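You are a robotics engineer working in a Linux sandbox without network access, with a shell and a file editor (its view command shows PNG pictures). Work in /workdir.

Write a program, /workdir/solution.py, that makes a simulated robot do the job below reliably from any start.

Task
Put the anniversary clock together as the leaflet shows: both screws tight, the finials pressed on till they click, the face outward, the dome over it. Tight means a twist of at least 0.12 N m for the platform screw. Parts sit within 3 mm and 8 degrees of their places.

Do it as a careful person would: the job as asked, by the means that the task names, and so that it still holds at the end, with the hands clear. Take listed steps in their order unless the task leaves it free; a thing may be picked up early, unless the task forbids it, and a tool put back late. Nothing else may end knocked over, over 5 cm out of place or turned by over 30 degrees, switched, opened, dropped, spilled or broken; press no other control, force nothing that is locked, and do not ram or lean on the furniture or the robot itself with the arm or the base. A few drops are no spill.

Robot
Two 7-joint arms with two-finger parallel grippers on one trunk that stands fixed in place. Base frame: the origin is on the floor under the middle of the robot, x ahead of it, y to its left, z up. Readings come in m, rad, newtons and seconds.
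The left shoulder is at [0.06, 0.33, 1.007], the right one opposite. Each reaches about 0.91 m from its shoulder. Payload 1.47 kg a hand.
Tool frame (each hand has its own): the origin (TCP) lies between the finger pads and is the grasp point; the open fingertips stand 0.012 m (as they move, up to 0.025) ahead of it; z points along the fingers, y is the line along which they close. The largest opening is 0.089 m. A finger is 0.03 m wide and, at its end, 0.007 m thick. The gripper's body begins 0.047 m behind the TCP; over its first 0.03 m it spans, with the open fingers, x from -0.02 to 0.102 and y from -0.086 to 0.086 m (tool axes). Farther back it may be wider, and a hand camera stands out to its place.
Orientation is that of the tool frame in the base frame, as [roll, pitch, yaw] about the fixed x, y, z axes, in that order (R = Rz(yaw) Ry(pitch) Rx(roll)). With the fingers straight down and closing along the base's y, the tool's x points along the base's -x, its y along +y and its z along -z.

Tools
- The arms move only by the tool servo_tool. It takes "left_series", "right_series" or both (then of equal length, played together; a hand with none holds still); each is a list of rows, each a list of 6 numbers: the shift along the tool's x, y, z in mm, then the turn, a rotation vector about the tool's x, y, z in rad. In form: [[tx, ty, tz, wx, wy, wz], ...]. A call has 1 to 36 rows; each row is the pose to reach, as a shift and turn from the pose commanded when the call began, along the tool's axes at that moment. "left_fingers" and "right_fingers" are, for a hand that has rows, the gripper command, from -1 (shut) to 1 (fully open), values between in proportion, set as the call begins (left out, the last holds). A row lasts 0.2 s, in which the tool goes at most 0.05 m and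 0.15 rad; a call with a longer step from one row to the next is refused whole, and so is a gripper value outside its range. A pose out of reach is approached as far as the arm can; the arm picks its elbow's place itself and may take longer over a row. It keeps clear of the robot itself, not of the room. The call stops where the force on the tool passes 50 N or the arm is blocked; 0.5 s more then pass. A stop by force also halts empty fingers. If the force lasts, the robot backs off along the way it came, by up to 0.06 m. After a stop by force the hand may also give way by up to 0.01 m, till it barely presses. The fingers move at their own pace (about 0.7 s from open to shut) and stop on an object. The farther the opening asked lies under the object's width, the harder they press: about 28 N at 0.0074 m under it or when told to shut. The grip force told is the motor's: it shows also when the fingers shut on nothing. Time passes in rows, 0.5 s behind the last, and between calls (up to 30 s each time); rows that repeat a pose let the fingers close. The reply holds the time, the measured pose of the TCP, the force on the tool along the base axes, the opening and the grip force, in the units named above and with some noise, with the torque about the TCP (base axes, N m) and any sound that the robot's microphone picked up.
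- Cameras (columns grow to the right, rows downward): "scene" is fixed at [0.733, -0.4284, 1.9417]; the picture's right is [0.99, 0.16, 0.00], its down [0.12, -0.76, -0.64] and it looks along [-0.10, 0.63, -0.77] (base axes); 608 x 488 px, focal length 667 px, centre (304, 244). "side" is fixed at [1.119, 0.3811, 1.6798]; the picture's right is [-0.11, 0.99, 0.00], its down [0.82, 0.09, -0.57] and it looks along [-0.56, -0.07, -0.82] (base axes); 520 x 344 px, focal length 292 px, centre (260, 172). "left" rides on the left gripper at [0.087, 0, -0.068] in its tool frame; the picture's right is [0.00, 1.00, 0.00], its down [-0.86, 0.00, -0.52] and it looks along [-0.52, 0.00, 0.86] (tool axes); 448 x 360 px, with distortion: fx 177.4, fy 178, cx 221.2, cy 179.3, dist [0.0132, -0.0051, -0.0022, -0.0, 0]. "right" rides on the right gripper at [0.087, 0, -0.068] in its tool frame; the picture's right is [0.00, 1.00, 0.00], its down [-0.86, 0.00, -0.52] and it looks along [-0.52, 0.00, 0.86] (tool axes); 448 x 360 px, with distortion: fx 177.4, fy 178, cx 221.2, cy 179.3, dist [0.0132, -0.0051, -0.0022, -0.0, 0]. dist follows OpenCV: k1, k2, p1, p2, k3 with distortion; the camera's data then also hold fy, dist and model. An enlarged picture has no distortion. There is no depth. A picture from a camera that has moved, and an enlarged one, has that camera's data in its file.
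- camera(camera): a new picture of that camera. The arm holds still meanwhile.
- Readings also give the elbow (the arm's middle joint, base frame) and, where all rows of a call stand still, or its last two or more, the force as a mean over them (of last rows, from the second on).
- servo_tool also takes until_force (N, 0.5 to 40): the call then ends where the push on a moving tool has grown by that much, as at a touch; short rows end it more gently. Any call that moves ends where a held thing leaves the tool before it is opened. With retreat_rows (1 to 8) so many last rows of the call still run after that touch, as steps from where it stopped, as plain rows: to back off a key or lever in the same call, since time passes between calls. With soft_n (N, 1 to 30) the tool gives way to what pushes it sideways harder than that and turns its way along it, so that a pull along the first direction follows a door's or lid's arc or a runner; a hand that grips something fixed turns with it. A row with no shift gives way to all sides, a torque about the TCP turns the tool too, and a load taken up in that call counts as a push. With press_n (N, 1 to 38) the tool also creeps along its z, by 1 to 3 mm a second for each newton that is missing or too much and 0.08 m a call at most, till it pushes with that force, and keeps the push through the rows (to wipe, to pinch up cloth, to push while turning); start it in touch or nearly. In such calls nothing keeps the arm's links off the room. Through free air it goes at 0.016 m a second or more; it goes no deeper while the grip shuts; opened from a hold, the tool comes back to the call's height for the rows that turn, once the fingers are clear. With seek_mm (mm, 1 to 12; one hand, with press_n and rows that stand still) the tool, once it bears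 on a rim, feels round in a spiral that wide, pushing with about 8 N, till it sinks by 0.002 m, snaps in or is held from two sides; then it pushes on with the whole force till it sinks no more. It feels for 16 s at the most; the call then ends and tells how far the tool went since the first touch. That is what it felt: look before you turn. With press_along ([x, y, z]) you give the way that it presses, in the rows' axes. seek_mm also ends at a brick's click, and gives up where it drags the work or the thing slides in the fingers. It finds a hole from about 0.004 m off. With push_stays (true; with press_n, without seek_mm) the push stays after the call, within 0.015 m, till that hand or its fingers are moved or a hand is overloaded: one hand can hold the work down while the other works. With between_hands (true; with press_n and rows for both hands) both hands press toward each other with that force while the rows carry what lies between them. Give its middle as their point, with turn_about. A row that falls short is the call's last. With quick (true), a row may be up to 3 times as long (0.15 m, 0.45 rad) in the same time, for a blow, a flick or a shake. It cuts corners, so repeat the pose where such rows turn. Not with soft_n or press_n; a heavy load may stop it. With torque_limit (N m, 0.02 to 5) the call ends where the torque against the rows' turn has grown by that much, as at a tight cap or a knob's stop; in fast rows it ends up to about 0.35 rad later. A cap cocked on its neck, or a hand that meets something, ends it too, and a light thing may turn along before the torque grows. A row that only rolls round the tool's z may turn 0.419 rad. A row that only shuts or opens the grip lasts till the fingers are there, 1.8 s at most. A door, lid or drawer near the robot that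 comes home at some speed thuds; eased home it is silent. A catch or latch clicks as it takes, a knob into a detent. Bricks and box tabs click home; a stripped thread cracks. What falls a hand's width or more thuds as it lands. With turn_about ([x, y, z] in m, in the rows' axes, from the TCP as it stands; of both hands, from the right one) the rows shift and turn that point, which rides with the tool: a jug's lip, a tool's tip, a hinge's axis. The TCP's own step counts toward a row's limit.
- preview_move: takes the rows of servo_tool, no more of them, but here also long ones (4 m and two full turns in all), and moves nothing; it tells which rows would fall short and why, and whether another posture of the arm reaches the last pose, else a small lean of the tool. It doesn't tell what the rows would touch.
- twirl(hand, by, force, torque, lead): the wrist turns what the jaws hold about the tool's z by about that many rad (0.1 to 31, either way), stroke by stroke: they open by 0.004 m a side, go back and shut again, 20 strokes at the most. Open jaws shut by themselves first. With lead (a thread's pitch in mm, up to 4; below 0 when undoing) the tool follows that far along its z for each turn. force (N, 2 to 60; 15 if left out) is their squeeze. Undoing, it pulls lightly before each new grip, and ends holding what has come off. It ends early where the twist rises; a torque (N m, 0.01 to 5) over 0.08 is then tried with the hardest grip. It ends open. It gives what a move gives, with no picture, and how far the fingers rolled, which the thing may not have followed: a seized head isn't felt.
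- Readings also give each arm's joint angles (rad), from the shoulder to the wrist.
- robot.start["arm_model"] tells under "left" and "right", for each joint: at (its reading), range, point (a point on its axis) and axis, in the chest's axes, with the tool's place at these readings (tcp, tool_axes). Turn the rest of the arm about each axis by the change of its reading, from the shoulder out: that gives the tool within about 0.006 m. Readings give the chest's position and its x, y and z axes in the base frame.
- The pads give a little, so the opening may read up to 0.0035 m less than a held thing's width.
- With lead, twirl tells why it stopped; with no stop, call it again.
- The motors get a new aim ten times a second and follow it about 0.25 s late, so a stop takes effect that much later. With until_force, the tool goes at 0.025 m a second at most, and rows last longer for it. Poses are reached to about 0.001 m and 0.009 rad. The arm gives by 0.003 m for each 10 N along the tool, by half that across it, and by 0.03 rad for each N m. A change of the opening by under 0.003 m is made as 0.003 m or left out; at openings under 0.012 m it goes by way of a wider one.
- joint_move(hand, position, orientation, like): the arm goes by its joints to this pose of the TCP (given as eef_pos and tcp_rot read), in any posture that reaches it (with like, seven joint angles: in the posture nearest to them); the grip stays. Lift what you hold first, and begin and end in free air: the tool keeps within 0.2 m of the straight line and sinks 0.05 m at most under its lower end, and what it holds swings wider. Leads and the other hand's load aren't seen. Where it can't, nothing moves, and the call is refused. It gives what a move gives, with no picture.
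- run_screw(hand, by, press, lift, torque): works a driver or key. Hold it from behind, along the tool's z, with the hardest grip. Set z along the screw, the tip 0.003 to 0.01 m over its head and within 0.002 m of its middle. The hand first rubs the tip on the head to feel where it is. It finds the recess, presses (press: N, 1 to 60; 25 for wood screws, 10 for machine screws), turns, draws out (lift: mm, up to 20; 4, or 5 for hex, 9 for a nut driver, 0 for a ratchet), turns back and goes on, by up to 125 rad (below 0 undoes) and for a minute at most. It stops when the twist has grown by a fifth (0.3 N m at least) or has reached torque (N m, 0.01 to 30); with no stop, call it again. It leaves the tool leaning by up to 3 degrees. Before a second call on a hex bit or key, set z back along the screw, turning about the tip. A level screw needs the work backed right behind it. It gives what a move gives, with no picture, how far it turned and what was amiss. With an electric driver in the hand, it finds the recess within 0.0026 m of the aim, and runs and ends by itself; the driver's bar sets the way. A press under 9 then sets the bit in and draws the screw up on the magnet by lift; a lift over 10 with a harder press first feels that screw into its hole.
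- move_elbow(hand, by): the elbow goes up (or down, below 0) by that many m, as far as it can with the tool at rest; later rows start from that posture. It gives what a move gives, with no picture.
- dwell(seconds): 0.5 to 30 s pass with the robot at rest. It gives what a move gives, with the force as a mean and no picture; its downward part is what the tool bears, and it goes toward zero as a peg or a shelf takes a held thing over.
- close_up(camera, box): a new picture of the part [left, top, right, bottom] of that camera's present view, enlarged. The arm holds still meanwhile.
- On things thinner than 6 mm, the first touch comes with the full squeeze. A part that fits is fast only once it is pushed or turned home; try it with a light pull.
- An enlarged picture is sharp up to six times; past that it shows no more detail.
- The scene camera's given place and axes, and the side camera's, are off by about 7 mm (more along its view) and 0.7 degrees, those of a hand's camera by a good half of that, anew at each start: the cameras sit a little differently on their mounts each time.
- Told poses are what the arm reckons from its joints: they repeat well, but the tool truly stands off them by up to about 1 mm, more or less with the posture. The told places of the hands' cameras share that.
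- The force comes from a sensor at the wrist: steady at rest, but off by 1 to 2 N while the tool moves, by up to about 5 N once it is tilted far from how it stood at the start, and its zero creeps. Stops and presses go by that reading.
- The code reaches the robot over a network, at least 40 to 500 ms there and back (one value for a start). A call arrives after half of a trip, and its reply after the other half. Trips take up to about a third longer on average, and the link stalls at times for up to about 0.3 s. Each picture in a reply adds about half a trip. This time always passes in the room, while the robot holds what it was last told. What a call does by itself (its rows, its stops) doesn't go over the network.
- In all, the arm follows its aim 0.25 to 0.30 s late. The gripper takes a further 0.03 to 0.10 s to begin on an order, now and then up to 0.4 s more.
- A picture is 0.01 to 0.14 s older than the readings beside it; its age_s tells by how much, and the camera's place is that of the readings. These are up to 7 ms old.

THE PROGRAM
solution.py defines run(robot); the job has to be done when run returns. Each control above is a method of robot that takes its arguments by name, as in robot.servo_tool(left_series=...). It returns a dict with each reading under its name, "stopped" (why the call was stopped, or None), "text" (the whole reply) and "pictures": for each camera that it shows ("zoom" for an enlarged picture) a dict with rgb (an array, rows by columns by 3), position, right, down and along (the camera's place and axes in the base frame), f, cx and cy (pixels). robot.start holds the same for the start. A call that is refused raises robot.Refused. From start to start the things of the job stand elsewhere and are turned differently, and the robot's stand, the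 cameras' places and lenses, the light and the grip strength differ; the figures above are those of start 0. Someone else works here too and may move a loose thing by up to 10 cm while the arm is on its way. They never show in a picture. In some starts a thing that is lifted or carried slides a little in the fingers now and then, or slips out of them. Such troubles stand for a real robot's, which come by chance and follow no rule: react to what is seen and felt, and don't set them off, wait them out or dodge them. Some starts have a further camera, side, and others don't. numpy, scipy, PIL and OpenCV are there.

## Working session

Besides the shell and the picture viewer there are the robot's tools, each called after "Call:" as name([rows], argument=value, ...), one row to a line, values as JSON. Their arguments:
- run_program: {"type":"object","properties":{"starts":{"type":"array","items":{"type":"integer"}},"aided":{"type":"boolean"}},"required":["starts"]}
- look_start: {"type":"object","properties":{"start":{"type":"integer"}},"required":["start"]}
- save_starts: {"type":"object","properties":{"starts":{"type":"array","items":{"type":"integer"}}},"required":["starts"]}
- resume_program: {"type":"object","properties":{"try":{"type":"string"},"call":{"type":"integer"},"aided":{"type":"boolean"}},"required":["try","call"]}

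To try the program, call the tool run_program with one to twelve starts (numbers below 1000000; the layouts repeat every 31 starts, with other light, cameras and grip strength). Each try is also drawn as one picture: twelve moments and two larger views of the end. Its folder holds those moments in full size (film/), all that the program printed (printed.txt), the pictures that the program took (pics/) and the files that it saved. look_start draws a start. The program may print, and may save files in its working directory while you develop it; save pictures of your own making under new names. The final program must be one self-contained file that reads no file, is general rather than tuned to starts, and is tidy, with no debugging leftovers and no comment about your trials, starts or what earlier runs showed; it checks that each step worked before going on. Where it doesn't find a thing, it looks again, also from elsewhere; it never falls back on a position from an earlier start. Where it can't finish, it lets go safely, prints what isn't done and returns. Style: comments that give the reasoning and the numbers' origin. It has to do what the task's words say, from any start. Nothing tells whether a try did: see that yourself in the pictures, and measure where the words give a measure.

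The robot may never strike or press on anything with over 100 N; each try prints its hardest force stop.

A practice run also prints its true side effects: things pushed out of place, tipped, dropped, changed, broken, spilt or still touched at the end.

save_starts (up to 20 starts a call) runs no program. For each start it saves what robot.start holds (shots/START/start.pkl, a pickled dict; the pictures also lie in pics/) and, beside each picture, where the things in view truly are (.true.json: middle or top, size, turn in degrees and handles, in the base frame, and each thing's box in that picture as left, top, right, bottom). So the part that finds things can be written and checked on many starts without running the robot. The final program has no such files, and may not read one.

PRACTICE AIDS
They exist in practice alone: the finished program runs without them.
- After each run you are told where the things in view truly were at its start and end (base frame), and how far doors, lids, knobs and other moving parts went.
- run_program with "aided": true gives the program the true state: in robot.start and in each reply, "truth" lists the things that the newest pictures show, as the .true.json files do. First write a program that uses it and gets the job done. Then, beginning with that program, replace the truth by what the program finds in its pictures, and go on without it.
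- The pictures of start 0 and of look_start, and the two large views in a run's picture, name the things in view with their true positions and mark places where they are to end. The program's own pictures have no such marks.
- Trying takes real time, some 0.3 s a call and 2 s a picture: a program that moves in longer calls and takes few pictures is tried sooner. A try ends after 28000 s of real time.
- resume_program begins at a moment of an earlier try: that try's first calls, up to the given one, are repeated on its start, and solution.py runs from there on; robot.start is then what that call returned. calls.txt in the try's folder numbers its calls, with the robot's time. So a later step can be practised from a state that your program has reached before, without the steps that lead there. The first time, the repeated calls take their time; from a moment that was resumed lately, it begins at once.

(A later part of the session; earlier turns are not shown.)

View /tmp/a.png

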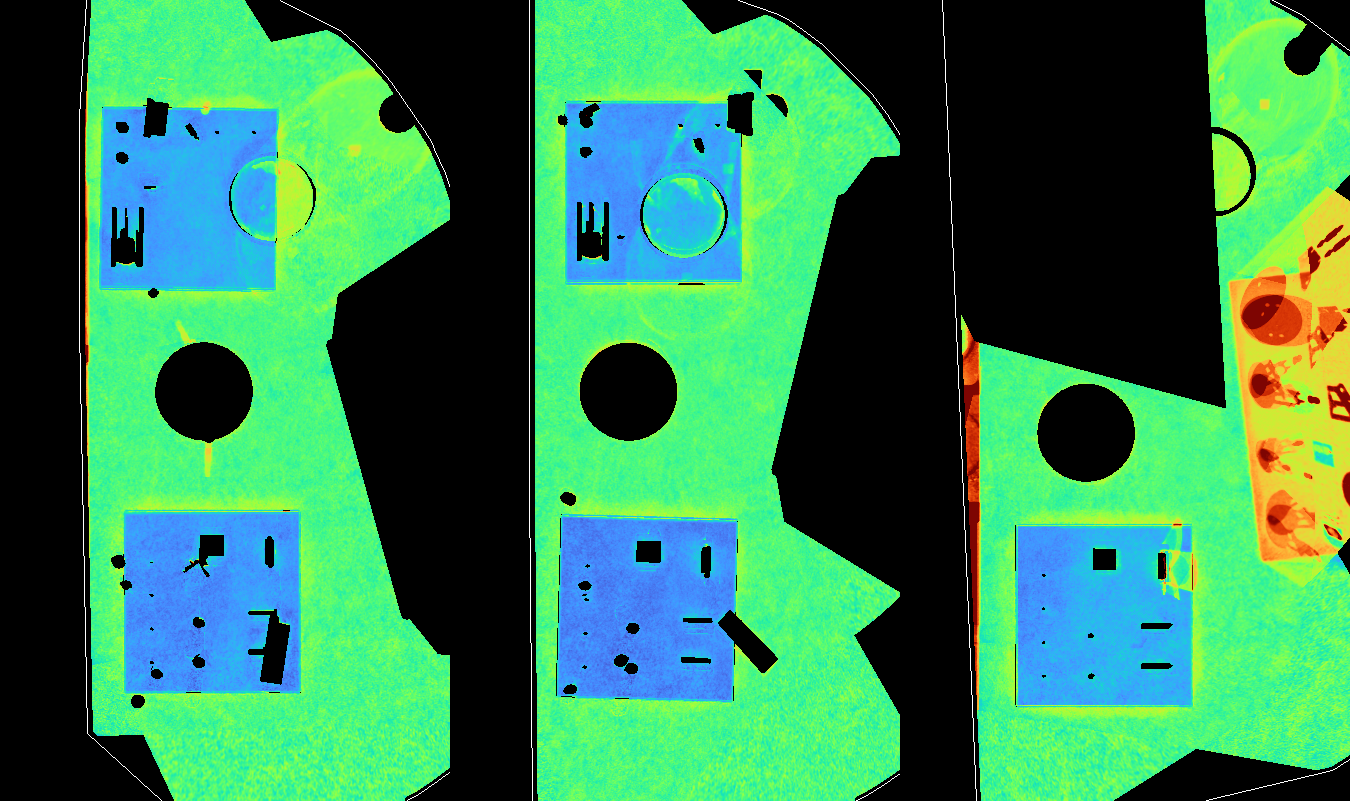

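```bash
cd /workdir; wc -l src/*.py; ls runs | tail -20; cat dev/lg3.sh
```

```text
    94 src/a_geom.py
    87 src/b_solid.py
   197 src/c_models.py
   246 src/d_vision.py
   229 src/e_arm.py
   485 src/f_world.py
   291 src/g_find.py
   597 src/h_hands.py
   770 src/i_job.py
  2996 total
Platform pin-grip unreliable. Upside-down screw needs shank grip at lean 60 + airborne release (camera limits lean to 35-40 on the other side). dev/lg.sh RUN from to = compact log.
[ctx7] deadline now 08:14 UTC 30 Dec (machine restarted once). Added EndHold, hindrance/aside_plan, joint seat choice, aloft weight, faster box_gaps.
057_start17
057_start2
057_start3
057_start5
058_start1
058_start12
058_start2
058_start3
058_start4
058_start5
058_start6
058_start7
059_start11
059_start34
059_start35
059_start36
059_start38
059_start43
059_start8
059_start9
#!/bin/bash
# lg3.sh RUN from to [skip]
awk -v a=$2 -v b=$3 '{ if (match($0,/^ *#[0-9]+/)) {s=substr($0,RSTART,RLENGTH); gsub(/[ #]/,"",s); n=s+0} if (n>=a && n<=b) print }' /workdir/runs/$1/log.txt | grep -v " jm \|^      \|base turn\|step fit\|without\|line up\|twirl {${4:+\|$4}" | sed 's/  */ /g; s/\[.work., //; s/ t=[0-9]*//' | awk '/ plan /{p=$0; next} {if(p!=""){print p; p=""} print}' | cut -c1-${W:-120}
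```

```bash
cd /workdir; cat src/g_find.py
```

```text
# ---------------------------------------------------------------- finding things on the table

class Chart:
    """A level square as a picture: its columns run along the base's x, its rows along y."""

    def __init__(self, centre, half, step):
        self.step, self.z, self.n = step, centre[2], 2 * int(half / step) + 1
        self.corner = np.array(centre[:2]) - step * (self.n // 2)

    def place(self, pixels):
        pixels = np.asarray(pixels, float)
        return np.concatenate([self.corner + self.step * pixels, np.full((*pixels.shape[:-1], 1), self.z)], -1)

    def places(self):
        return self.place(np.stack(np.meshgrid(np.arange(self.n), np.arange(self.n)), -1))

    def about(self, point, half):
        """The rows and columns round a point."""
        column, row = np.clip((point[:2] - self.corner) / self.step, 0, self.n - 1)
        return tuple(slice(max(int(c - half / self.step), 0), int(c + half / self.step) + 1) for c in (row, column))

    def lay(self, view, image):
        """An image of that view, as if all that it shows were painted on the square; zero where it shows nothing."""
        return cv2.remap(image, view.project(self.places).astype(np.float32), None, cv2.INTER_LINEAR)

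    def cast(self, view, points):
        """Where points come to lie in such an image."""
        eye = view.pose[:3, 3]
        on_square = eye + (points - eye) * ((self.z - eye[2]) / np.minimum(points[:, 2:] - eye[2], -0.02))
        return (on_square[:, :2] - self.corner) / self.step


def paint(image, pixels, value, margin=0):
    ring = cv2.convexHull((np.clip(pixels, -3e4, 3e4) * 16).astype(np.int32))
    cv2.fillConvexPoly(image, ring, value, cv2.LINE_8, 4)
    if margin:
        cv2.polylines(image, [ring], True, value, max(int(2 * margin), 1), cv2.LINE_8, 4)


def grown(mask, by):
    size = 2 * int(round(by)) + 1
    return cv2.dilate(mask.astype(np.uint8), cv2.getStructuringElement(cv2.MORPH_ELLIPSE, (size, size))) > 0


def blueness(view):
    """From 0 to 1. Blue exceeds red by 0.14 of their sum on the boards, and by 0.02 at most on table and walls."""
    r, _, b = cv2.split(view.smooth)
    ratio = (b - r) / (b + r + 16)
    return np.clip((ratio - np.percentile(ratio, 70) - 0.03) / 0.05, 0, 1)


def find_boards(views, height):
    """Poses of the left and the right board, to about 10 mm; None unless both show."""
    chart = Chart([0.5, 0, height], 1.0, 5 * MM)
    blue = np.max([chart.lay(view, blueness(view)) for view in views], axis=0)
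    small = Chart([0, 0, 0], 0.23, chart.step)
    yaws, scores = np.radians(np.arange(0, 90, 2)), []
    for yaw in yaws:
        out = (np.abs(apply(turn(z=-yaw), small.places))[..., :2].max(-1) - 0.1325).astype(np.float32)
        inside, rim = out < 0, (out > 0) & (out < 0.03)
        scores.append(cv2.filter2D(blue, -1, np.float32(inside / inside.sum() - rim / rim.sum())))
    score, found = np.max(scores, axis=0), []
    for _ in range(2):
        row, column = np.unravel_index(score.argmax(), score.shape)
        if score[row, column] < 0.35:
            return None
        found.append((chart.place([column, row]), yaws[np.array(scores)[:, row, column].argmax()], score[row, column]))
        score[lengths(chart.places - found[-1][0]) < 0.27] = 0
    left, right = sorted(found, key=lambda board: -azimuth(board[0]))
    return [max((shift(*place) @ turn(z=yaw) @ quarter for quarter in spins(4)), key=lambda T: T[:3, 0] @ (right[0] - left[0]))
            for place, yaw, _ in (left, right)]


def match_kernel(image, chart, half, shape, yaws):
    """The best score and pose of a level pattern; shape gives its weights from x and y in its own frame."""
    places, best = Chart([0, 0, 0], half, chart.step).places, (-np.inf, None)
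    for yaw in yaws:
        x, y, _ = np.moveaxis(apply(turn(z=-yaw), places), -1, 0)
        within, without = shape(x, y)
        scores = cv2.filter2D(image, -1, np.float32(within / within.sum() - without / without.sum()),
                              borderType=cv2.BORDER_CONSTANT)
        if scores.max() > best[0]:
            best = scores.max(), shift(*chart.place(np.unravel_index(scores.argmax(), scores.shape)[::-1])) @ turn(z=yaw)
    return best


def rough_poses(kind, steps=1):
    """The ways in which a part may be met with, so many times 15 degrees apart."""
    rests = list(kind.rests) + {
        "face": [np.eye(4)],    # in its holder
        "platform": [raised(kind.rests[0], 0.0095), kind.resting(10), kind.resting(20, 90)]}.get(kind.name, [])
    return [yaw @ rest for rest in rests for yaw in ROUND[:1 if kind.round and abs(rest[2, 2]) > 0.999 else None:steps]]


class Search:
    """Views laid onto one chart of the table, in which parts are told by their silhouettes.

    What stands out from the ground is its redness, (r - g) / (r + g). Counted from the green table's,
    it is -0.02 on the boards, 0.035 on steel and paper and over 0.07 on brass and wood.
    """

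    def __init__(self, world, views, centre, half, step):
        self.world, self.chart = world, Chart([*centre[:2], world.table + 4 * MM], half, step)
        self.views, self.red, self.open = views, [], []
        for view in views:
            # The hand fills the picture from 9 degrees under the camera's axis down.
            shown = view.rgb.any(2) & (np.arange(view.size[1])[:, None] < view.centre[1] + 0.16 * view.f)
            steep = lengths(self.chart.places - view.pose[:3, 3]) < 1.7 * (view.pose[2, 3] - self.chart.z)
            red = self.chart.lay(view, view.tones[..., 2]) - view.eye.table_red
            # The table's own tint drifts by up to 0.02 with the angle of view.
            cells = cv2.resize(red, None, fx=step / 0.009, fy=step / 0.009, interpolation=cv2.INTER_AREA)
            self.red.append(red - cv2.resize(np.clip(ndimage.percentile_filter(cells, 30, 9), -0.003, 0.02), red.shape))
            self.open.append(np.float32((self.chart.lay(view, np.float32(shown)) > 0.99) & steep))

    def keep_to(self, top, leaflet=None):
        """Heed only what lies within this outline of the table's top, and not under the leaflet's easel."""
        mask = np.zeros_like(self.open[0])
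        paint(mask, (top - self.chart.corner) / self.chart.step, 1)
        if leaflet:
            mask = np.float32(~grown(mask == 0, 0.008 / self.chart.step))    # the outline may take in a strip of floor
            easel = apply(leaflet.pose, [(s * x, y, 0) for s in SIDES for x, y in ((0.21, 0), (0.28, 0.03), (0.4, 0.4))])
            paint(mask, (easel[:, :2] - self.chart.corner) / self.chart.step, 0)
        self.open = [weights * mask for weights in self.open]

    def explain(self, thing, margin=2 * MM):
        """From now on, pass over the pixels that a known thing accounts for."""
        for view, red, weights in zip(self.views, self.red, self.open):
            for glass in thing.solid.clear:    # it tints what lies behind it, and its glints pass for steel
                behind = np.zeros_like(red)
                paint(behind, self.chart.cast(view, apply(thing.pose, glass.points)), 1)
                red += 0.011 * behind
                weights *= 1 - 0.6 * behind
            left = np.ones_like(weights)
            for piece in thing.solid.pieces:
                paint(left, self.chart.cast(view, apply(thing.pose, piece.points)), {BLUE: 1, WOOD: 2}.get(piece.stuff, 0),
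                      0 if piece.stuff == BLUE else margin / self.chart.step)
            # A part may have dropped onto a holder. Brass is 0.4 yellower than the ground, and wood only 0.17.
            if (left == 2).any():
                yellow = view.tones[..., 0]
                left[left == 2] = self.chart.lay(view, yellow)[left == 2] > np.median(yellow[::8, ::8]) + 0.3
            weights *= left

    def clues(self, k, steel, window=np.s_[:]):
        """+1 where view k shows that stuff, -1 where it shows bare ground, 0 where it can't tell."""
        scale = ([0.008, 0.028, 0.06, 0.09], [-1, 1, 1, -0.5]) if steel else ([0.008, 0.03, 0.07], [-1, 0.7, 1])
        return np.float32(np.interp(self.red[k][window], *scale) * self.open[k][window])

    def mean_red(self):
        return np.float32(sum(np.clip(red, -0.03, 0.06) * weights for red, weights in zip(self.red, self.open))
                          / np.maximum(sum(self.open), 1))

    # ------------------------------------------------------------ the large things

    def table_top(self):
        """Round the largest patch that is neither reddish, as floor and walls are, nor dark in any view."""
        other = sum(self.open) == 0
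        for view, red, weights in zip(self.views, self.red, self.open):
            light = self.chart.lay(view, view.smooth[..., 1])
            other |= (weights > 0) & ((red > 0.015) | (light < 0.55 * np.median(light[weights > 0])))
        bare = np.uint8(~grown(cv2.medianBlur(np.uint8(other), 3), 0.01 / self.chart.step))
        # The boards stand on it, and their wooden edges must not cut it in two.
        boards = np.vstack([apply(board.pose, board.solid.points) for board in self.world.boards])
        paint(bare, (boards[:, :2] - self.chart.corner) / self.chart.step, 1, 0.022 / self.chart.step)
        labels, _ = ndimage.label(bare)
        largest = grown(labels == np.bincount(labels[labels > 0]).argmax(), 0.008 / self.chart.step)
        return self.chart.place(cv2.convexHull(cv2.findNonZero(np.uint8(largest)))[:, 0])[:, :2]

    def leaflet(self):
        """By its lower edge: paper behind it, and bare table before it and beyond its ends."""
        def shape(x, y):
            sheet = (np.abs(x) < 0.21) & (y > 0) & (y < 0.025)
            return sheet, (np.abs(x) < 0.25) & (np.abs(y) < 0.025) & ~sheet

        facing = azimuth(self.world.centre[:3, 0])
        score, pose = match_kernel(self.mean_red(), self.chart, 0.26, shape, facing + np.radians(np.arange(-30, 31, 1.5)))
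        prior = belief([0.02, 0.01, 0.002, 0.03, 0.002, 0.05])
        return score > 0.02 and Thing(LEAFLET, fit(LEAFLET, raised(pose, -4 * MM), self.views, prior, (), 0.015, spacing=10)[0])

    def dome(self):
        """By the brass ring at its foot; the glass hardly shows."""
        def shape(x, y):
            off = np.abs(np.hypot(x, y) - 0.063)
            return off < 0.002, (off > 0.005) & (off < 0.009)

        score, pose = match_kernel(self.mean_red(), self.chart, 0.075, shape, [0])
        pose[2, 3] = self.world.ground(apply(pose, DOME.points)).max()
        pose, share = fit(DOME, pose, self.views_of(pose[:3, 3], 0.06), reach=0.01, rounds=6)
        return score > 0.008 and share > 0.3 and part("dome", pose)

    # ------------------------------------------------------------ the parts

    def agreement(self, places):
        """From -1 to 1: how much the views agree that something not yet explained is at these places."""
        total, count = 0, 0
        for view, red, weights in zip(self.views, self.red, self.open):
            at = np.float32(self.chart.cast(view, places.reshape(-1, 3)).reshape(*places.shape[:-1], 2))
            red, weights = (cv2.remap(image, at, None, cv2.INTER_LINEAR) for image in (red, weights))
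            total, count = total + np.clip((red - 0.018) / 0.01, -1, 1) * weights, count + weights
        return np.float32(total / np.maximum(count, 1.4))

    def stands_alone(self, point):
        """Up to 2: how clearly something shows within 2 mm of a point, and nothing 10 mm from it."""
        within, without = self.agreement(point + np.multiply.outer([0.002, 0.01], ROUND[:, :3, 0])).mean(1)
        return within - without

    def sites(self):
        """Where the views agree on something low over the ground, the bulkiest first."""
        step, sites = self.chart.step, []
        for height in (4 * MM, 22 * MM):
            places = self.chart.places.copy()
            places[..., 2] = self.world.ground(places) + height
            filled = np.float32(cv2.GaussianBlur(self.agreement(places), (0, 0), 1.5 * MM / step) > 0.35)
            bulk = cv2.GaussianBlur(filled, (0, 0), 6 * MM / step) * filled
            peaks, found = (bulk == ndimage.maximum_filter(bulk, int(0.014 / step))) & (bulk > 0.04), []
            for place in places[peaks][np.argsort(-bulk[peaks])]:
                found += [place] * all(norm(place - other) > 0.008 for other in found)
            sites += found
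        return sites

    def views_of(self, point, radius):
        """The nearest three views in which something round a point is still open to question."""
        window = self.chart.about(point, radius)
        views = [view for view, weights in zip(self.views, self.open) if weights[window].mean() > 0.15]
        return sorted(views, key=lambda view: norm(view.pose[:3, 3] - point))[:3]

    def match(self, solid, poses, reach):
        """The best of these poses, each shifted by up to reach: by what area the views favour it, and the pose."""
        chart, r, best = self.chart, int(reach / self.chart.step), (0.0, None)
        middle = apply(poses[0], solid.middle)
        shown = [self.views.index(view) for view in self.views_of(middle, solid.radius)]
        window = chart.about(middle, 2.5 * solid.radius + reach + 0.01)
        corner = np.array([window[1].start, window[0].start])
        clues = {k: self.clues(k, solid is SCREW, window) for k in shown}
        pieces = [piece for piece in solid.pieces if piece.stuff != HOLE]
        points, cuts = np.vstack([piece.points for piece in pieces]), np.cumsum([len(piece.points) for piece in pieces])
        for T in poses:
            gain = np.zeros((2 * r + 1,) * 2)
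            for k in shown:
                pixels = chart.cast(self.views[k], apply(T, points)) - corner
                low, high = np.floor(pixels.min(0)).astype(int), np.ceil(pixels.max(0)).astype(int) + 1
                if (low >= r).all() and (high + r <= clues[k].shape[::-1]).all():
                    mask = np.zeros((high - low)[::-1], np.float32)
                    for ring in np.split(pixels - low, cuts[:-1]):
                        paint(mask, ring, 1)
                    gain += cv2.matchTemplate(clues[k][low[1] - r:high[1] + r, low[0] - r:high[0] + r], mask, cv2.TM_CCORR)
            gain *= chart.step ** 2 / max(len(shown), 1)
            if gain.max() > best[0]:
                row, column = np.unravel_index(gain.argmax(), gain.shape)
                best = gain.max(), shift((column - r) * chart.step, (row - r) * chart.step) @ T
        return best

    def identify(self, site, kinds):
        """The part that accounts best for what shows at a site, if its edges bear it out."""
        foot, rivals = shift(*site[:2], self.world.ground(site)), []
        for kind in kinds:
            solid = kind.solid
            _, T = self.match(solid, [foot @ pose for pose in rough_poses(kind)], 0.6 * solid.radius + 4 * MM)
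            if T is not None:
                about = shift(*apply(T, solid.middle))
                floors = self.world.floors(about[:3, 3]) | self.world.floors(site)
                rivals.append((*self.match(solid, [raised(about @ turn(z=a) @ inv(about) @ T, floor - foot[2, 3])
                                                   for a in (0, -0.09, 0.09) for floor in floors], 7 * MM), kind))
        best = 0.0, None
        for gain, T, kind in sorted(rivals, key=lambda rival: -rival[0]):
            if gain > max(best[0], 15 * MM ** 2):
                middle, small = apply(T, kind.solid.middle), kind.solid.radius < 0.02
                prior = belief([0.004, 0.004, 0.0006] + [0.03 if small else 0.3] * 2 + [0.3], inv(T) @ shift(*middle))
                T, share = fit(kind.solid, T, self.views_of(middle, kind.solid.radius), prior,
                               self.world.near(middle, kind.solid.radius + 0.06), 5 * MM, spacing=3)
                if share > 0.35 and gain * share ** 2 > best[0]:
                    best = gain * share ** 2, part(kind.name, T, share)
        # From afar, steel has hardly an edge on the grey table; but it shows as a lone spot.
        thing, screw, spot = best[1], KINDS["screw"], 0.3 * self.stands_alone(site)
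        if not thing and screw in kinds and spot > 0.42:
            thing = part("screw", foot @ screw.rests[0], spot)
        if thing and thing.kind is screw:
            thing.share = max(thing.share, spot)
        return thing

    def parts(self, kinds):
        """Find one part after another; the caller explains each before it asks for the next."""
        for site in self.sites():
            for _ in range(3):
                near = site + Chart([0, 0, 0], 2 * MM, MM).places
                thing = self.agreement(near).mean() > 0.3 and self.identify(site, kinds)
                if not thing:
                    break
                yield thing
```

```bash
cd /workdir; cat src/h_hands.py | head -330
```

```text
# ---------------------------------------------------------------- looking, picking up and putting down

class Hands:
    def __init__(self, robot):
        self.robot, self.link = robot, Link(robot)
        self.arms = [Arm(self.link, name) for name in HANDS]
        self.lens = {name: robot.start["pictures"][name] for name in HANDS}
        self.world, self.surveyed = None, False

    # ------------------------------------------------------------ moving

    def room(self, arm, but=(), extra=None):
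        """What is in this arm's way; unless told otherwise, the other hand is taken to be at rest."""
        return Room(self.world, [*but, *(arm.held or ())[:1]], [(HAND, self.other(arm).rest)] if extra is None else extra)

    def other(self, arm):
        return self.arms[arm is self.arms[0]]

    def move(self, arm, *stations, **options):
        why = arm.go(*stations, **options)
        if why:
            raise Stuck(f"the {arm.name} arm stopped: {why}")

    def cross_over(self, arm, goal, *then, opening=None, gaps=(0.012, 0.004)):
        other = self.other(arm)
        beside = [(HAND, other.pose)] + [(thing.solid, other.pose @ pose) for thing, pose in filter(None, [other.held])]
        room, widest = self.room(arm, extra=beside), max(arm.opening, opening or 0)
        way = next(filter(None, (route(arm, room, goal, widest, gap) for gap in gaps)), None)
        if not way:
            raise NoWay("no free way for the hand")
        up, postures, down = way
        if up:
            self.move(arm, *up)
        for joints in postures:
            arm.swing_to(joints)
        self.move(arm, *down, *then, opening=opening)

    def park(self, arm):
        if norm((arm.pose - arm.rest)[:3, 3]) > 0.02:
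            self.cross_over(arm, arm.rest)

    def travel(self, arm, goal, *then, opening=None):
        self.park(self.other(arm))
        try:
            self.cross_over(arm, goal, *then, opening=opening, gaps=[0.012])
        except NoWay:    # from the rest there may be one
            self.park(arm)
            self.cross_over(arm, goal, *then, opening=opening)

    # ------------------------------------------------------------ pictures

    def enlarged(self, arm, centre, half):
        """An undistorted picture of a part of the hand camera's field: its centre and half its height in pixels."""
        size = np.array(self.lens[arm.name]["rgb"].shape[1::-1])
        half = np.clip(half, size[1] / 12, size[1] / 2) * size / size[1]
        centre = np.clip(centre, half, size - half)
        box = [int(round(v)) for v in (*(centre - half), *(centre + half))]
        # A picture is older than the pose told with it, so it only counts if the arm has not moved meanwhile.
        before = (arm.pose @ CAMERA_MOUNT)[:3, 3]
        for _ in range(5):
            picture = self.robot.close_up(camera=arm.name, box=box)["pictures"]["zoom"]
            if norm(picture["position"] - before) < 0.35 * MM:
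                break
            before = np.array(picture["position"])
        return picture

    def view(self, arm, picture):
        view = View(picture, arm.eye)
        view.hidden_by = [(fingers(arm.opening), view.tool)]
        return view

    def snap(self, arm, point, radius):
        lens = self.lens[arm.name]
        x, y, z = apply(inv(arm.pose @ CAMERA_MOUNT @ arm.eye.offset), point)
        scale = lens["f"] / max(z, 0.03)
        centre = np.array([lens["cx"] + x * scale, lens["cy"] + y * scale])
        return self.view(arm, self.enlarged(arm, centre, radius * scale * np.hypot(1, np.hypot(x, y) / z)))

    def panorama(self, arm):
        """The hand camera's field above the fingers, three times as sharp, from six enlarged pictures."""
        lens, whole = self.lens[arm.name], None
        height, width = lens["rgb"].shape[:2]
        for place in itertools.product((1 / 6, 3 / 6, 5 / 6), (1 / 6, 3 / 6)):
            tile = self.enlarged(arm, np.multiply(place, (width, height)), height / 6 + 3)
            whole = whole or dict(tile, rgb=np.zeros((2 * height, 3 * width, 3), np.uint8),
                                  **{key: 3 * lens[key] for key in ("f", "cx", "cy")})
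            s = whole["f"] / tile["f"]
            to_whole = np.array([[s, 0, whole["cx"] - s * tile["cx"]], [0, s, whole["cy"] - s * tile["cy"]]])
            cv2.warpAffine(tile["rgb"], to_whole, (3 * width, 2 * height), whole["rgb"], borderMode=cv2.BORDER_TRANSPARENT)
        return self.view(arm, whole)

    def vantage(self, arm, point, radius, earlier, barred, distance=None, slant=0.6, bearings=(0, -0.35), facing=UP):
        """A pose from which the camera sees a place freely, from another side than the earlier views, and unlike the barred ones.

        About 35 degrees off the vertical is best: from straight above, flat brass glares white.
        """
        room, out = self.room(arm), azimuth(point - arm.shoulder)
        tools = np.array([arm.posed(point, np.sin(lean) * level(out + side) - np.cos(lean) * UP, twist)
                          for lean, side in [(0, 0)] + list(itertools.product((0.3, 0.55, 0.8, 1.05), (-1, -0.5, 0, 0.5, 1)))
                          for twist in np.arange(-2.4, 2.5, 0.4)])
        options = []
        for far, bearing in itertools.product((1, 1.25, 1.6, 2.1), bearings):
            way = far * (distance or max(0.15, 0.09 + 1.3 * radius))
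            T = tools.copy()
            T[:, :3, 3] = point - T[:, :3, :3] @ apply(CAMERA_MOUNT, way * np.array([0, np.sin(bearing), np.cos(bearing)]))
            sight = (T @ CAMERA_MOUNT)[:, :3, 3] - point
            sight /= lengths(sight)[:, None]
            cost = (arm.strain(T) + 2 * np.abs(np.arccos(sight[:, 2]) - slant) + 1.5 * (far - 1)
                    + 0.5 * lengths(T[:, :3, 3] - arm.pose[:3, 3]) + 8 * np.maximum(0.35 - np.abs(sight @ facing), 0))
            cost[(T[:, 2, :3] @ hand_shape(FULL_OPENING)[1].T).min(1) + T[:, 2, 3] < self.world.unseen] = np.inf
            for camera in earlier:
                cost += 3 * np.maximum(0.8 - np.arccos(np.clip(sight @ unit(camera[:3, 3] - point), -1, 1)), 0)
            for other in barred:
                cost += 5 * np.maximum(1 - lengths((T - other)[:, :3, 3]) / 0.1, 0)
            options += [(c, pose, s, way) for c, pose, s in zip(cost, T, sight) if np.isfinite(c)]
        best = np.inf, None
        for cost, T, sight, way in sorted(options, key=lambda option: option[0]):
            if cost >= best[0]:
                break
            along = (room.coarse - point) @ sight
            aside = lengths(room.coarse - point - np.outer(along, sight))
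            cost += 2 * ((along > radius + 0.008) & (along < way) & (aside < min(radius, 0.02) + 0.006)).any()
            if (cost < best[0] and room.free(arm, T, FULL_OPENING if arm.held is None else arm.opening) > 0.015
                    and room.suits(arm, T)):
                best = cost, T
        if best[1] is None:
            raise Trouble("no place to look from")
        return best[1]

    def take_post(self, arm, point, radius, earlier, **wishes):
        barred = []
        for _ in range(4):
            barred.append(self.vantage(arm, point, radius, earlier, barred, **wishes))
            with contextlib.suppress(NoWay):
                return self.travel(arm, barred[-1], opening=None if arm.held else FULL_OPENING)
        raise Trouble("no way to a place to look from")

    def look(self, arm, point, radius, earlier=(), **wishes):
        self.take_post(arm, point, radius, [view.pose for view in earlier], **wishes)
        return self.snap(arm, point, radius + 0.012)

    def refit(self, thing, views, prior=FREE, reach=3 * MM, pose=None):
        """The thing's pose by these views, and how much of its outline they bear out."""
        others = self.world.near(thing.middle, thing.solid.radius + 0.06, [thing] + [a.held[0] for a in self.arms if a.held])
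        guess = thing.pose if pose is None else pose
        pose, share = fit(thing.solid, guess, views, prior, others, reach)
        if thing.solid is DOME:    # from above, its thin ring is seen edge-on and hardly shows
            share = max(share, fit(KNOB, pose, views, belief([3e-4] * 3 + [1e-3] * 3), others, MM)[1])
        if thing.solid is FACE and sum(dial_shows(view, pose, others) for view in views) < -0.08:
            share = 0.0
        if thing.kind.round:    # its spin doesn't show, and must not wander
            pose = pose @ turn(z=-to_row(inv(guess) @ pose)[5])
        return pose, share

    # ------------------------------------------------------------ picking up and putting down

    def pick(self, plan, views):
        arm, grip, thing = plan.arm, plan.grip, plan.thing
        spin = inv(thing.pose) @ plan.taken
        self.travel(arm, backed(plan.taken @ grip.pose, 0.04),
                    backed(plan.taken @ grip.pose, 0.022), opening=grip.width + plan.spare + 0.01)
        # A last look, for someone may have moved it meanwhile.
        view = self.snap(arm, thing.middle, thing.solid.radius + 0.008)
        pose, share = self.refit(thing, views + [view], self.resting_belief(thing.pose))
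        _, there = self.refit(thing, [view], belief([3e-4] * 3 + [0.02] * 3), MM, pose)
        self.note("last look", thing, pose, [view], share, there)
        if there < (0.2 if thing.solid is SCREW else 0.3):    # steel has faint edges on the grey table
            thing.share = 0.0
            raise Trouble(f"the {thing.kind.name} is no longer where it was")
        thing.pose = pose
        goal = pose @ spin @ grip.pose
        self.move(arm, backed(goal, 0.02), backed(goal, 0.012), opening=grip.width + plan.spare, step=0.008)
        self.grasp(plan, pose @ spin)
        self.move(arm, backed(arm.aim, 0.012), backed(arm.aim, 0.04), step=0.012)

    def grasp(self, plan, pose):
        """The last stretch to a part that has this pose, and the grip."""
        arm, grip, thing, goal = plan.arm, plan.grip, plan.thing, pose @ plan.grip.pose
        grip.cost += 0.7    # unless it works now, another grip is tried next
        thing.share = 0.0
        if arm.go(goal, step=2 * MM, until_force=4) and norm(arm.pose[:3, 3] - goal[:3, 3]) > 2 * MM:
            raise Trouble(f"the fingers met something on their way to the {thing.kind.name}")
        arm.grip(0 if grip.rough else max(grip.width - 0.008, 0))
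        self.note("grip", thing.kind.name, grip.width, arm.opening, to_row(inv(goal) @ arm.pose) * 1000)
        # A bulky part that is only to be moved may as well be held askew.
        askew = (2 * MM < arm.opening - grip.width < 8 * MM and thing.kind.name in ("movement", "face", "platform")
                 and not plan.seat)
        if grip.rough or askew:
            grip = plan.grip = Grip(grip.pose, grip.point, max(arm.opening, 4 * MM), grip.cost, rough=True)
        if abs(arm.opening - grip.width) > (4.5 if thing.solid is SCREWDRIVER else 2) * MM:    # its handle isn't round
            raise Trouble(f"the fingers closed to {arm.opening / MM:.1f} mm on the {thing.kind.name}")
        grip.cost -= 0.7
        # The pads centre the part and square it up; only its place and lean in their plane stay as they were.
        at_point = inv(grip.pose) @ shift(*grip.point)
        at_point[:3, :3] = np.eye(3)
        error = to_row(inv(at_point) @ inv(arm.pose) @ goal @ at_point) * [1, 0, 1, 0, 1, 0]
        arm.gripped = at_point @ from_row(error) @ inv(at_point) @ inv(grip.pose)
        arm.held, arm.plan, arm.width = (thing, arm.gripped), plan, arm.opening

    def meeting(self, giver, plan):
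        """A pose of the held part that suits both hands, and its spin in the taking one.

        It lies low, off the clock and well inside the table's edge, so that little would come of it if the part fell.
        """
        taker, room, options = plan.arm, self.room(giver, extra=()), []
        driver, rim = plan.thing.solid is SCREWDRIVER, ConvexHull(self.world.top).equations
        turns = np.concatenate([frame([0, 0, 0], np.sin(tilt) * level(s * bearing) + np.cos(tilt) * UP, UP) @ ROUND
                                for tilt in ((0.6, 0.8, 1.0) if driver else (0.8, 1.0, 1.2, 1.4))
                                for bearing in (1.6, 2.0, 2.4) for s in SIDES])
        for *place, height in itertools.product((0.46, 0.54, 0.62, 0.68, 0.74), np.arange(-0.12, 0.29, 0.08), (0.14, 0.2, 0.26, 0.34)):
            poses, inside = shift(*place, self.world.table + height) @ turns, -(rim[:, :2] @ place + rim[:, 2]).max()
            risk = 4 * height + 8 * max(0.18 - inside, 0) + 15 * max(0.15 - norm(place - self.base.middle[:2]), 0)
            for spin in spins(4) if driver else spins(4)[1::2]:    # the driver's handle has four flats
                hands = (giver, poses @ inv(giver.held[1])), (taker, poses @ spin @ plan.grip.pose)
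                cost = sum(np.maximum(arm.strain(T), arm.strain(T @ shift(z=-0.08))) + T[:, 2, 2]
                           + np.where(T[:, 1, 2] * arm.shoulder[1] < -0.1, 0, np.inf) for arm, T in hands)
                options += [(cost[k] + risk, poses[k], spin) for k in np.argsort(cost)[:12:3] if np.isfinite(cost[k])]
        for _, pose, spin in sorted(options, key=lambda option: option[0]):
            if all(room.free(arm, T, 0.05) > 0.015 and room.suits(arm, T)
                   for arm, at in ((giver, pose @ inv(giver.held[1])), (taker, pose @ spin @ plan.grip.pose))
                   for T in (at, at @ shift(z=-0.08))):
                self.note("meeting", pose[:3, 3] * 1000, pose[:3, 2], _)
                return pose, spin
        raise Trouble("no place where the hands can meet")

    def hand_over(self, giver):
        plan = giver.plan.passes_to
        taker, (pose, spin) = plan.arm, self.meeting(giver, plan)
        self.travel(giver, pose @ inv(giver.held[1]))
        (self.sight_blade if plan.thing.solid is SCREWDRIVER else self.feel_hold)(giver)
        pose = giver.pose @ giver.held[1] @ spin
        self.cross_over(taker, *[pose @ plan.grip.pose @ shift(z=-back) for back in (0.08, 0.035)], opening=plan.grip.width + 0.016)
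        try:
            self.grasp(plan, self.sight_offer(plan, pose) if plan.thing.solid is SCREW else pose)
            plan.passes_to = giver.plan
        finally:    # one hand keeps it, whatever happens
            free = giver if taker.held else taker
            free.held = None
            free.grip(free.opening + 0.016)
            self.move(free, free.aim @ shift(z=-0.08), step=0.015)
        return taker

    def sight_offer(self, plan, pose):
        """The two arms disagree by a millimetre or two, so the taking hand looks at the screw from two sides."""
        arm, giver, views = plan.arm, self.other(plan.arm), []
        for aside, back, opening in ((-0.06, 0.03, 0.04), (0, 0.008, 0.02)):
            self.move(arm, pose @ plan.grip.pose @ shift(aside, 0, -back), opening=opening, step=0.015)
            views.append(self.snap(arm, apply(pose, SCREW.middle), 0.014))
        prior, behind = belief([0.002] * 3 + [0.03, 0.03, 1e-3]), [(fingers(giver.opening), giver.pose)]
        seen, share = max((fit(SCREW, pose @ shift(*np.multiply(off, 1.2 * MM)), views, prior, behind, 1.5 * MM)
                           for off in [np.zeros(3), *np.eye(3), *-np.eye(3)]), key=lambda fitted: fitted[1])
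        self.note("offer", plan.thing, seen, views, share, to_row(inv(pose) @ seen) * 1000)
        if share < 0.4:
            raise Trouble("the screw does not show in the other hand")
        pose = shift(*apply(seen, plan.grip.point) - apply(pose, plan.grip.point)) @ pose
        self.move(arm, pose @ plan.grip.pose @ shift(z=-0.008), opening=plan.grip.width + OPEN_BY)
        return pose

    def put_back(self, arm, look=True):
        if arm.plan.grip in FROM_BEHIND:
            arm = self.hand_over(arm)
        self.set_down(arm, arm.plan.taken, look)

    @staticmethod
    def resting_belief(pose):
        return FLAT if abs(pose[2, 2]) > 0.99999 else FREE

    def pads(self, arm):
        """The tool's axes at the pinched place, in the held part's frame."""
        return inv(arm.gripped) @ shift(*apply(arm.gripped, arm.plan.grip.point))

    @staticmethod
    def feel_hold(arm):
        thing = arm.held[0]
        if arm.opening < max(arm.plan.grip.width - 7 * MM, MM):    # the fingers have closed on nothing
            arm.held = None
        if abs(arm.opening - arm.width) > (4 if thing.solid is SCREWDRIVER else 2.5) * MM or not arm.held:
            raise Trouble(f"the {thing.kind.name} has slipped")

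    def in_hand(self, arm):
        """Look at the held part, and allow for any slide in the fingers."""
        if arm.held[0].solid is SCREWDRIVER:
            return self.sight_blade(arm)
        self.feel_hold(arm)
        thing, pose, pads = arm.held[0], arm.gripped, self.pads(arm)
        view = self.snap(arm, apply(arm.pose @ pose, thing.solid.middle), thing.solid.radius + 0.008)
        held, reach = view.tool @ pose, 1.5 * MM + 0.03 * thing.solid.radius
        seen, share = self.refit(thing, [view], belief([4e-4, 2e-4, 8e-4, 0.005, 0.01, 0.005], pads), reach, held)
        if share < 0.55:
            # It may have slid down or swung. One view shows little of that, so it has to fit clearly better.
            prior = belief([8e-4, 2e-4, 15e-4, 0.008, 0.04, 0.008], pads)
            slid = max((self.refit(thing, [view], prior, reach, backed(held @ pads, -drop * MM) @ turn(y=lean) @ inv(pads))
                        for drop in (0, 3, 6, 9) for lean in (0, 0.12, -0.12)), key=lambda fitted: fitted[1])
            if slid[1] > max(share + 0.18, 0.66):
                seen, share = slid
                arm.gripped = inv(view.tool) @ seen
        if share < 0.25:
            raise Trouble(f"the {thing.kind.name} does not sit in the fingers as it was taken")
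        self.note("in hand", thing, seen, [view], share, to_row(inv(pads) @ inv(pose) @ inv(view.tool) @ seen @ pads) * 1000)
        arm.held = thing, inv(view.tool) @ seen

    def sight_blade(self, arm):
        """The screwdriver may have swung between the pads; its blade shows best by how much."""
        self.feel_hold(arm)
        (driver, before), pads = arm.held, self.pads(arm)
        view = self.snap(arm, apply(arm.pose @ before, BLADE.middle), 0.02)
        prior, held = belief([1e-4, 1e-4, 1e-4, 0.02, 0.04, 0.02], pads), view.tool @ before
        guesses = [held @ pads @ turn(x, y) @ inv(pads) for x in (-0.015, 0.015) for y in np.arange(-0.12, 0.13, 0.03)]
        pose, share = max((fit(BLADE, T, [view], prior, [(HANDLE, T)], 2 * MM, spacing=3) for T in guesses),
                          key=lambda fitted: fitted[1] - 10 * norm((fitted[0] - held)[:3, 3]))
        self.note("blade", Thing(BLADE, pose), pose, [view], share, (pose - held)[:3, 3] * 1000)
        if share < 0.42:
            raise Trouble("the driver's blade is not where it should be")
        arm.held = driver, inv(view.tool) @ pose

    def let_go(self, arm):
        (thing, pose), arm.held = arm.held, None
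        thing.pose = arm.pose @ pose
        arm.grip(max(arm.plan.grip.width, arm.opening) + arm.plan.grip.let_go_by)
        self.move(arm, backed(arm.aim, 0.01), backed(arm.aim, 0.04), step=0.015)

    def set_down(self, arm, pose, look=True):
        def tool(height):
            return raised(pose @ inv(arm.held[1]), height)

        self.travel(arm, tool(0.03), tool(0.014))
        if look and not arm.plan.grip.rough:
            self.in_hand(arm)
        self.move(arm, tool(0.012))
        lowest = apply(pose, arm.held[0].solid.points)
```

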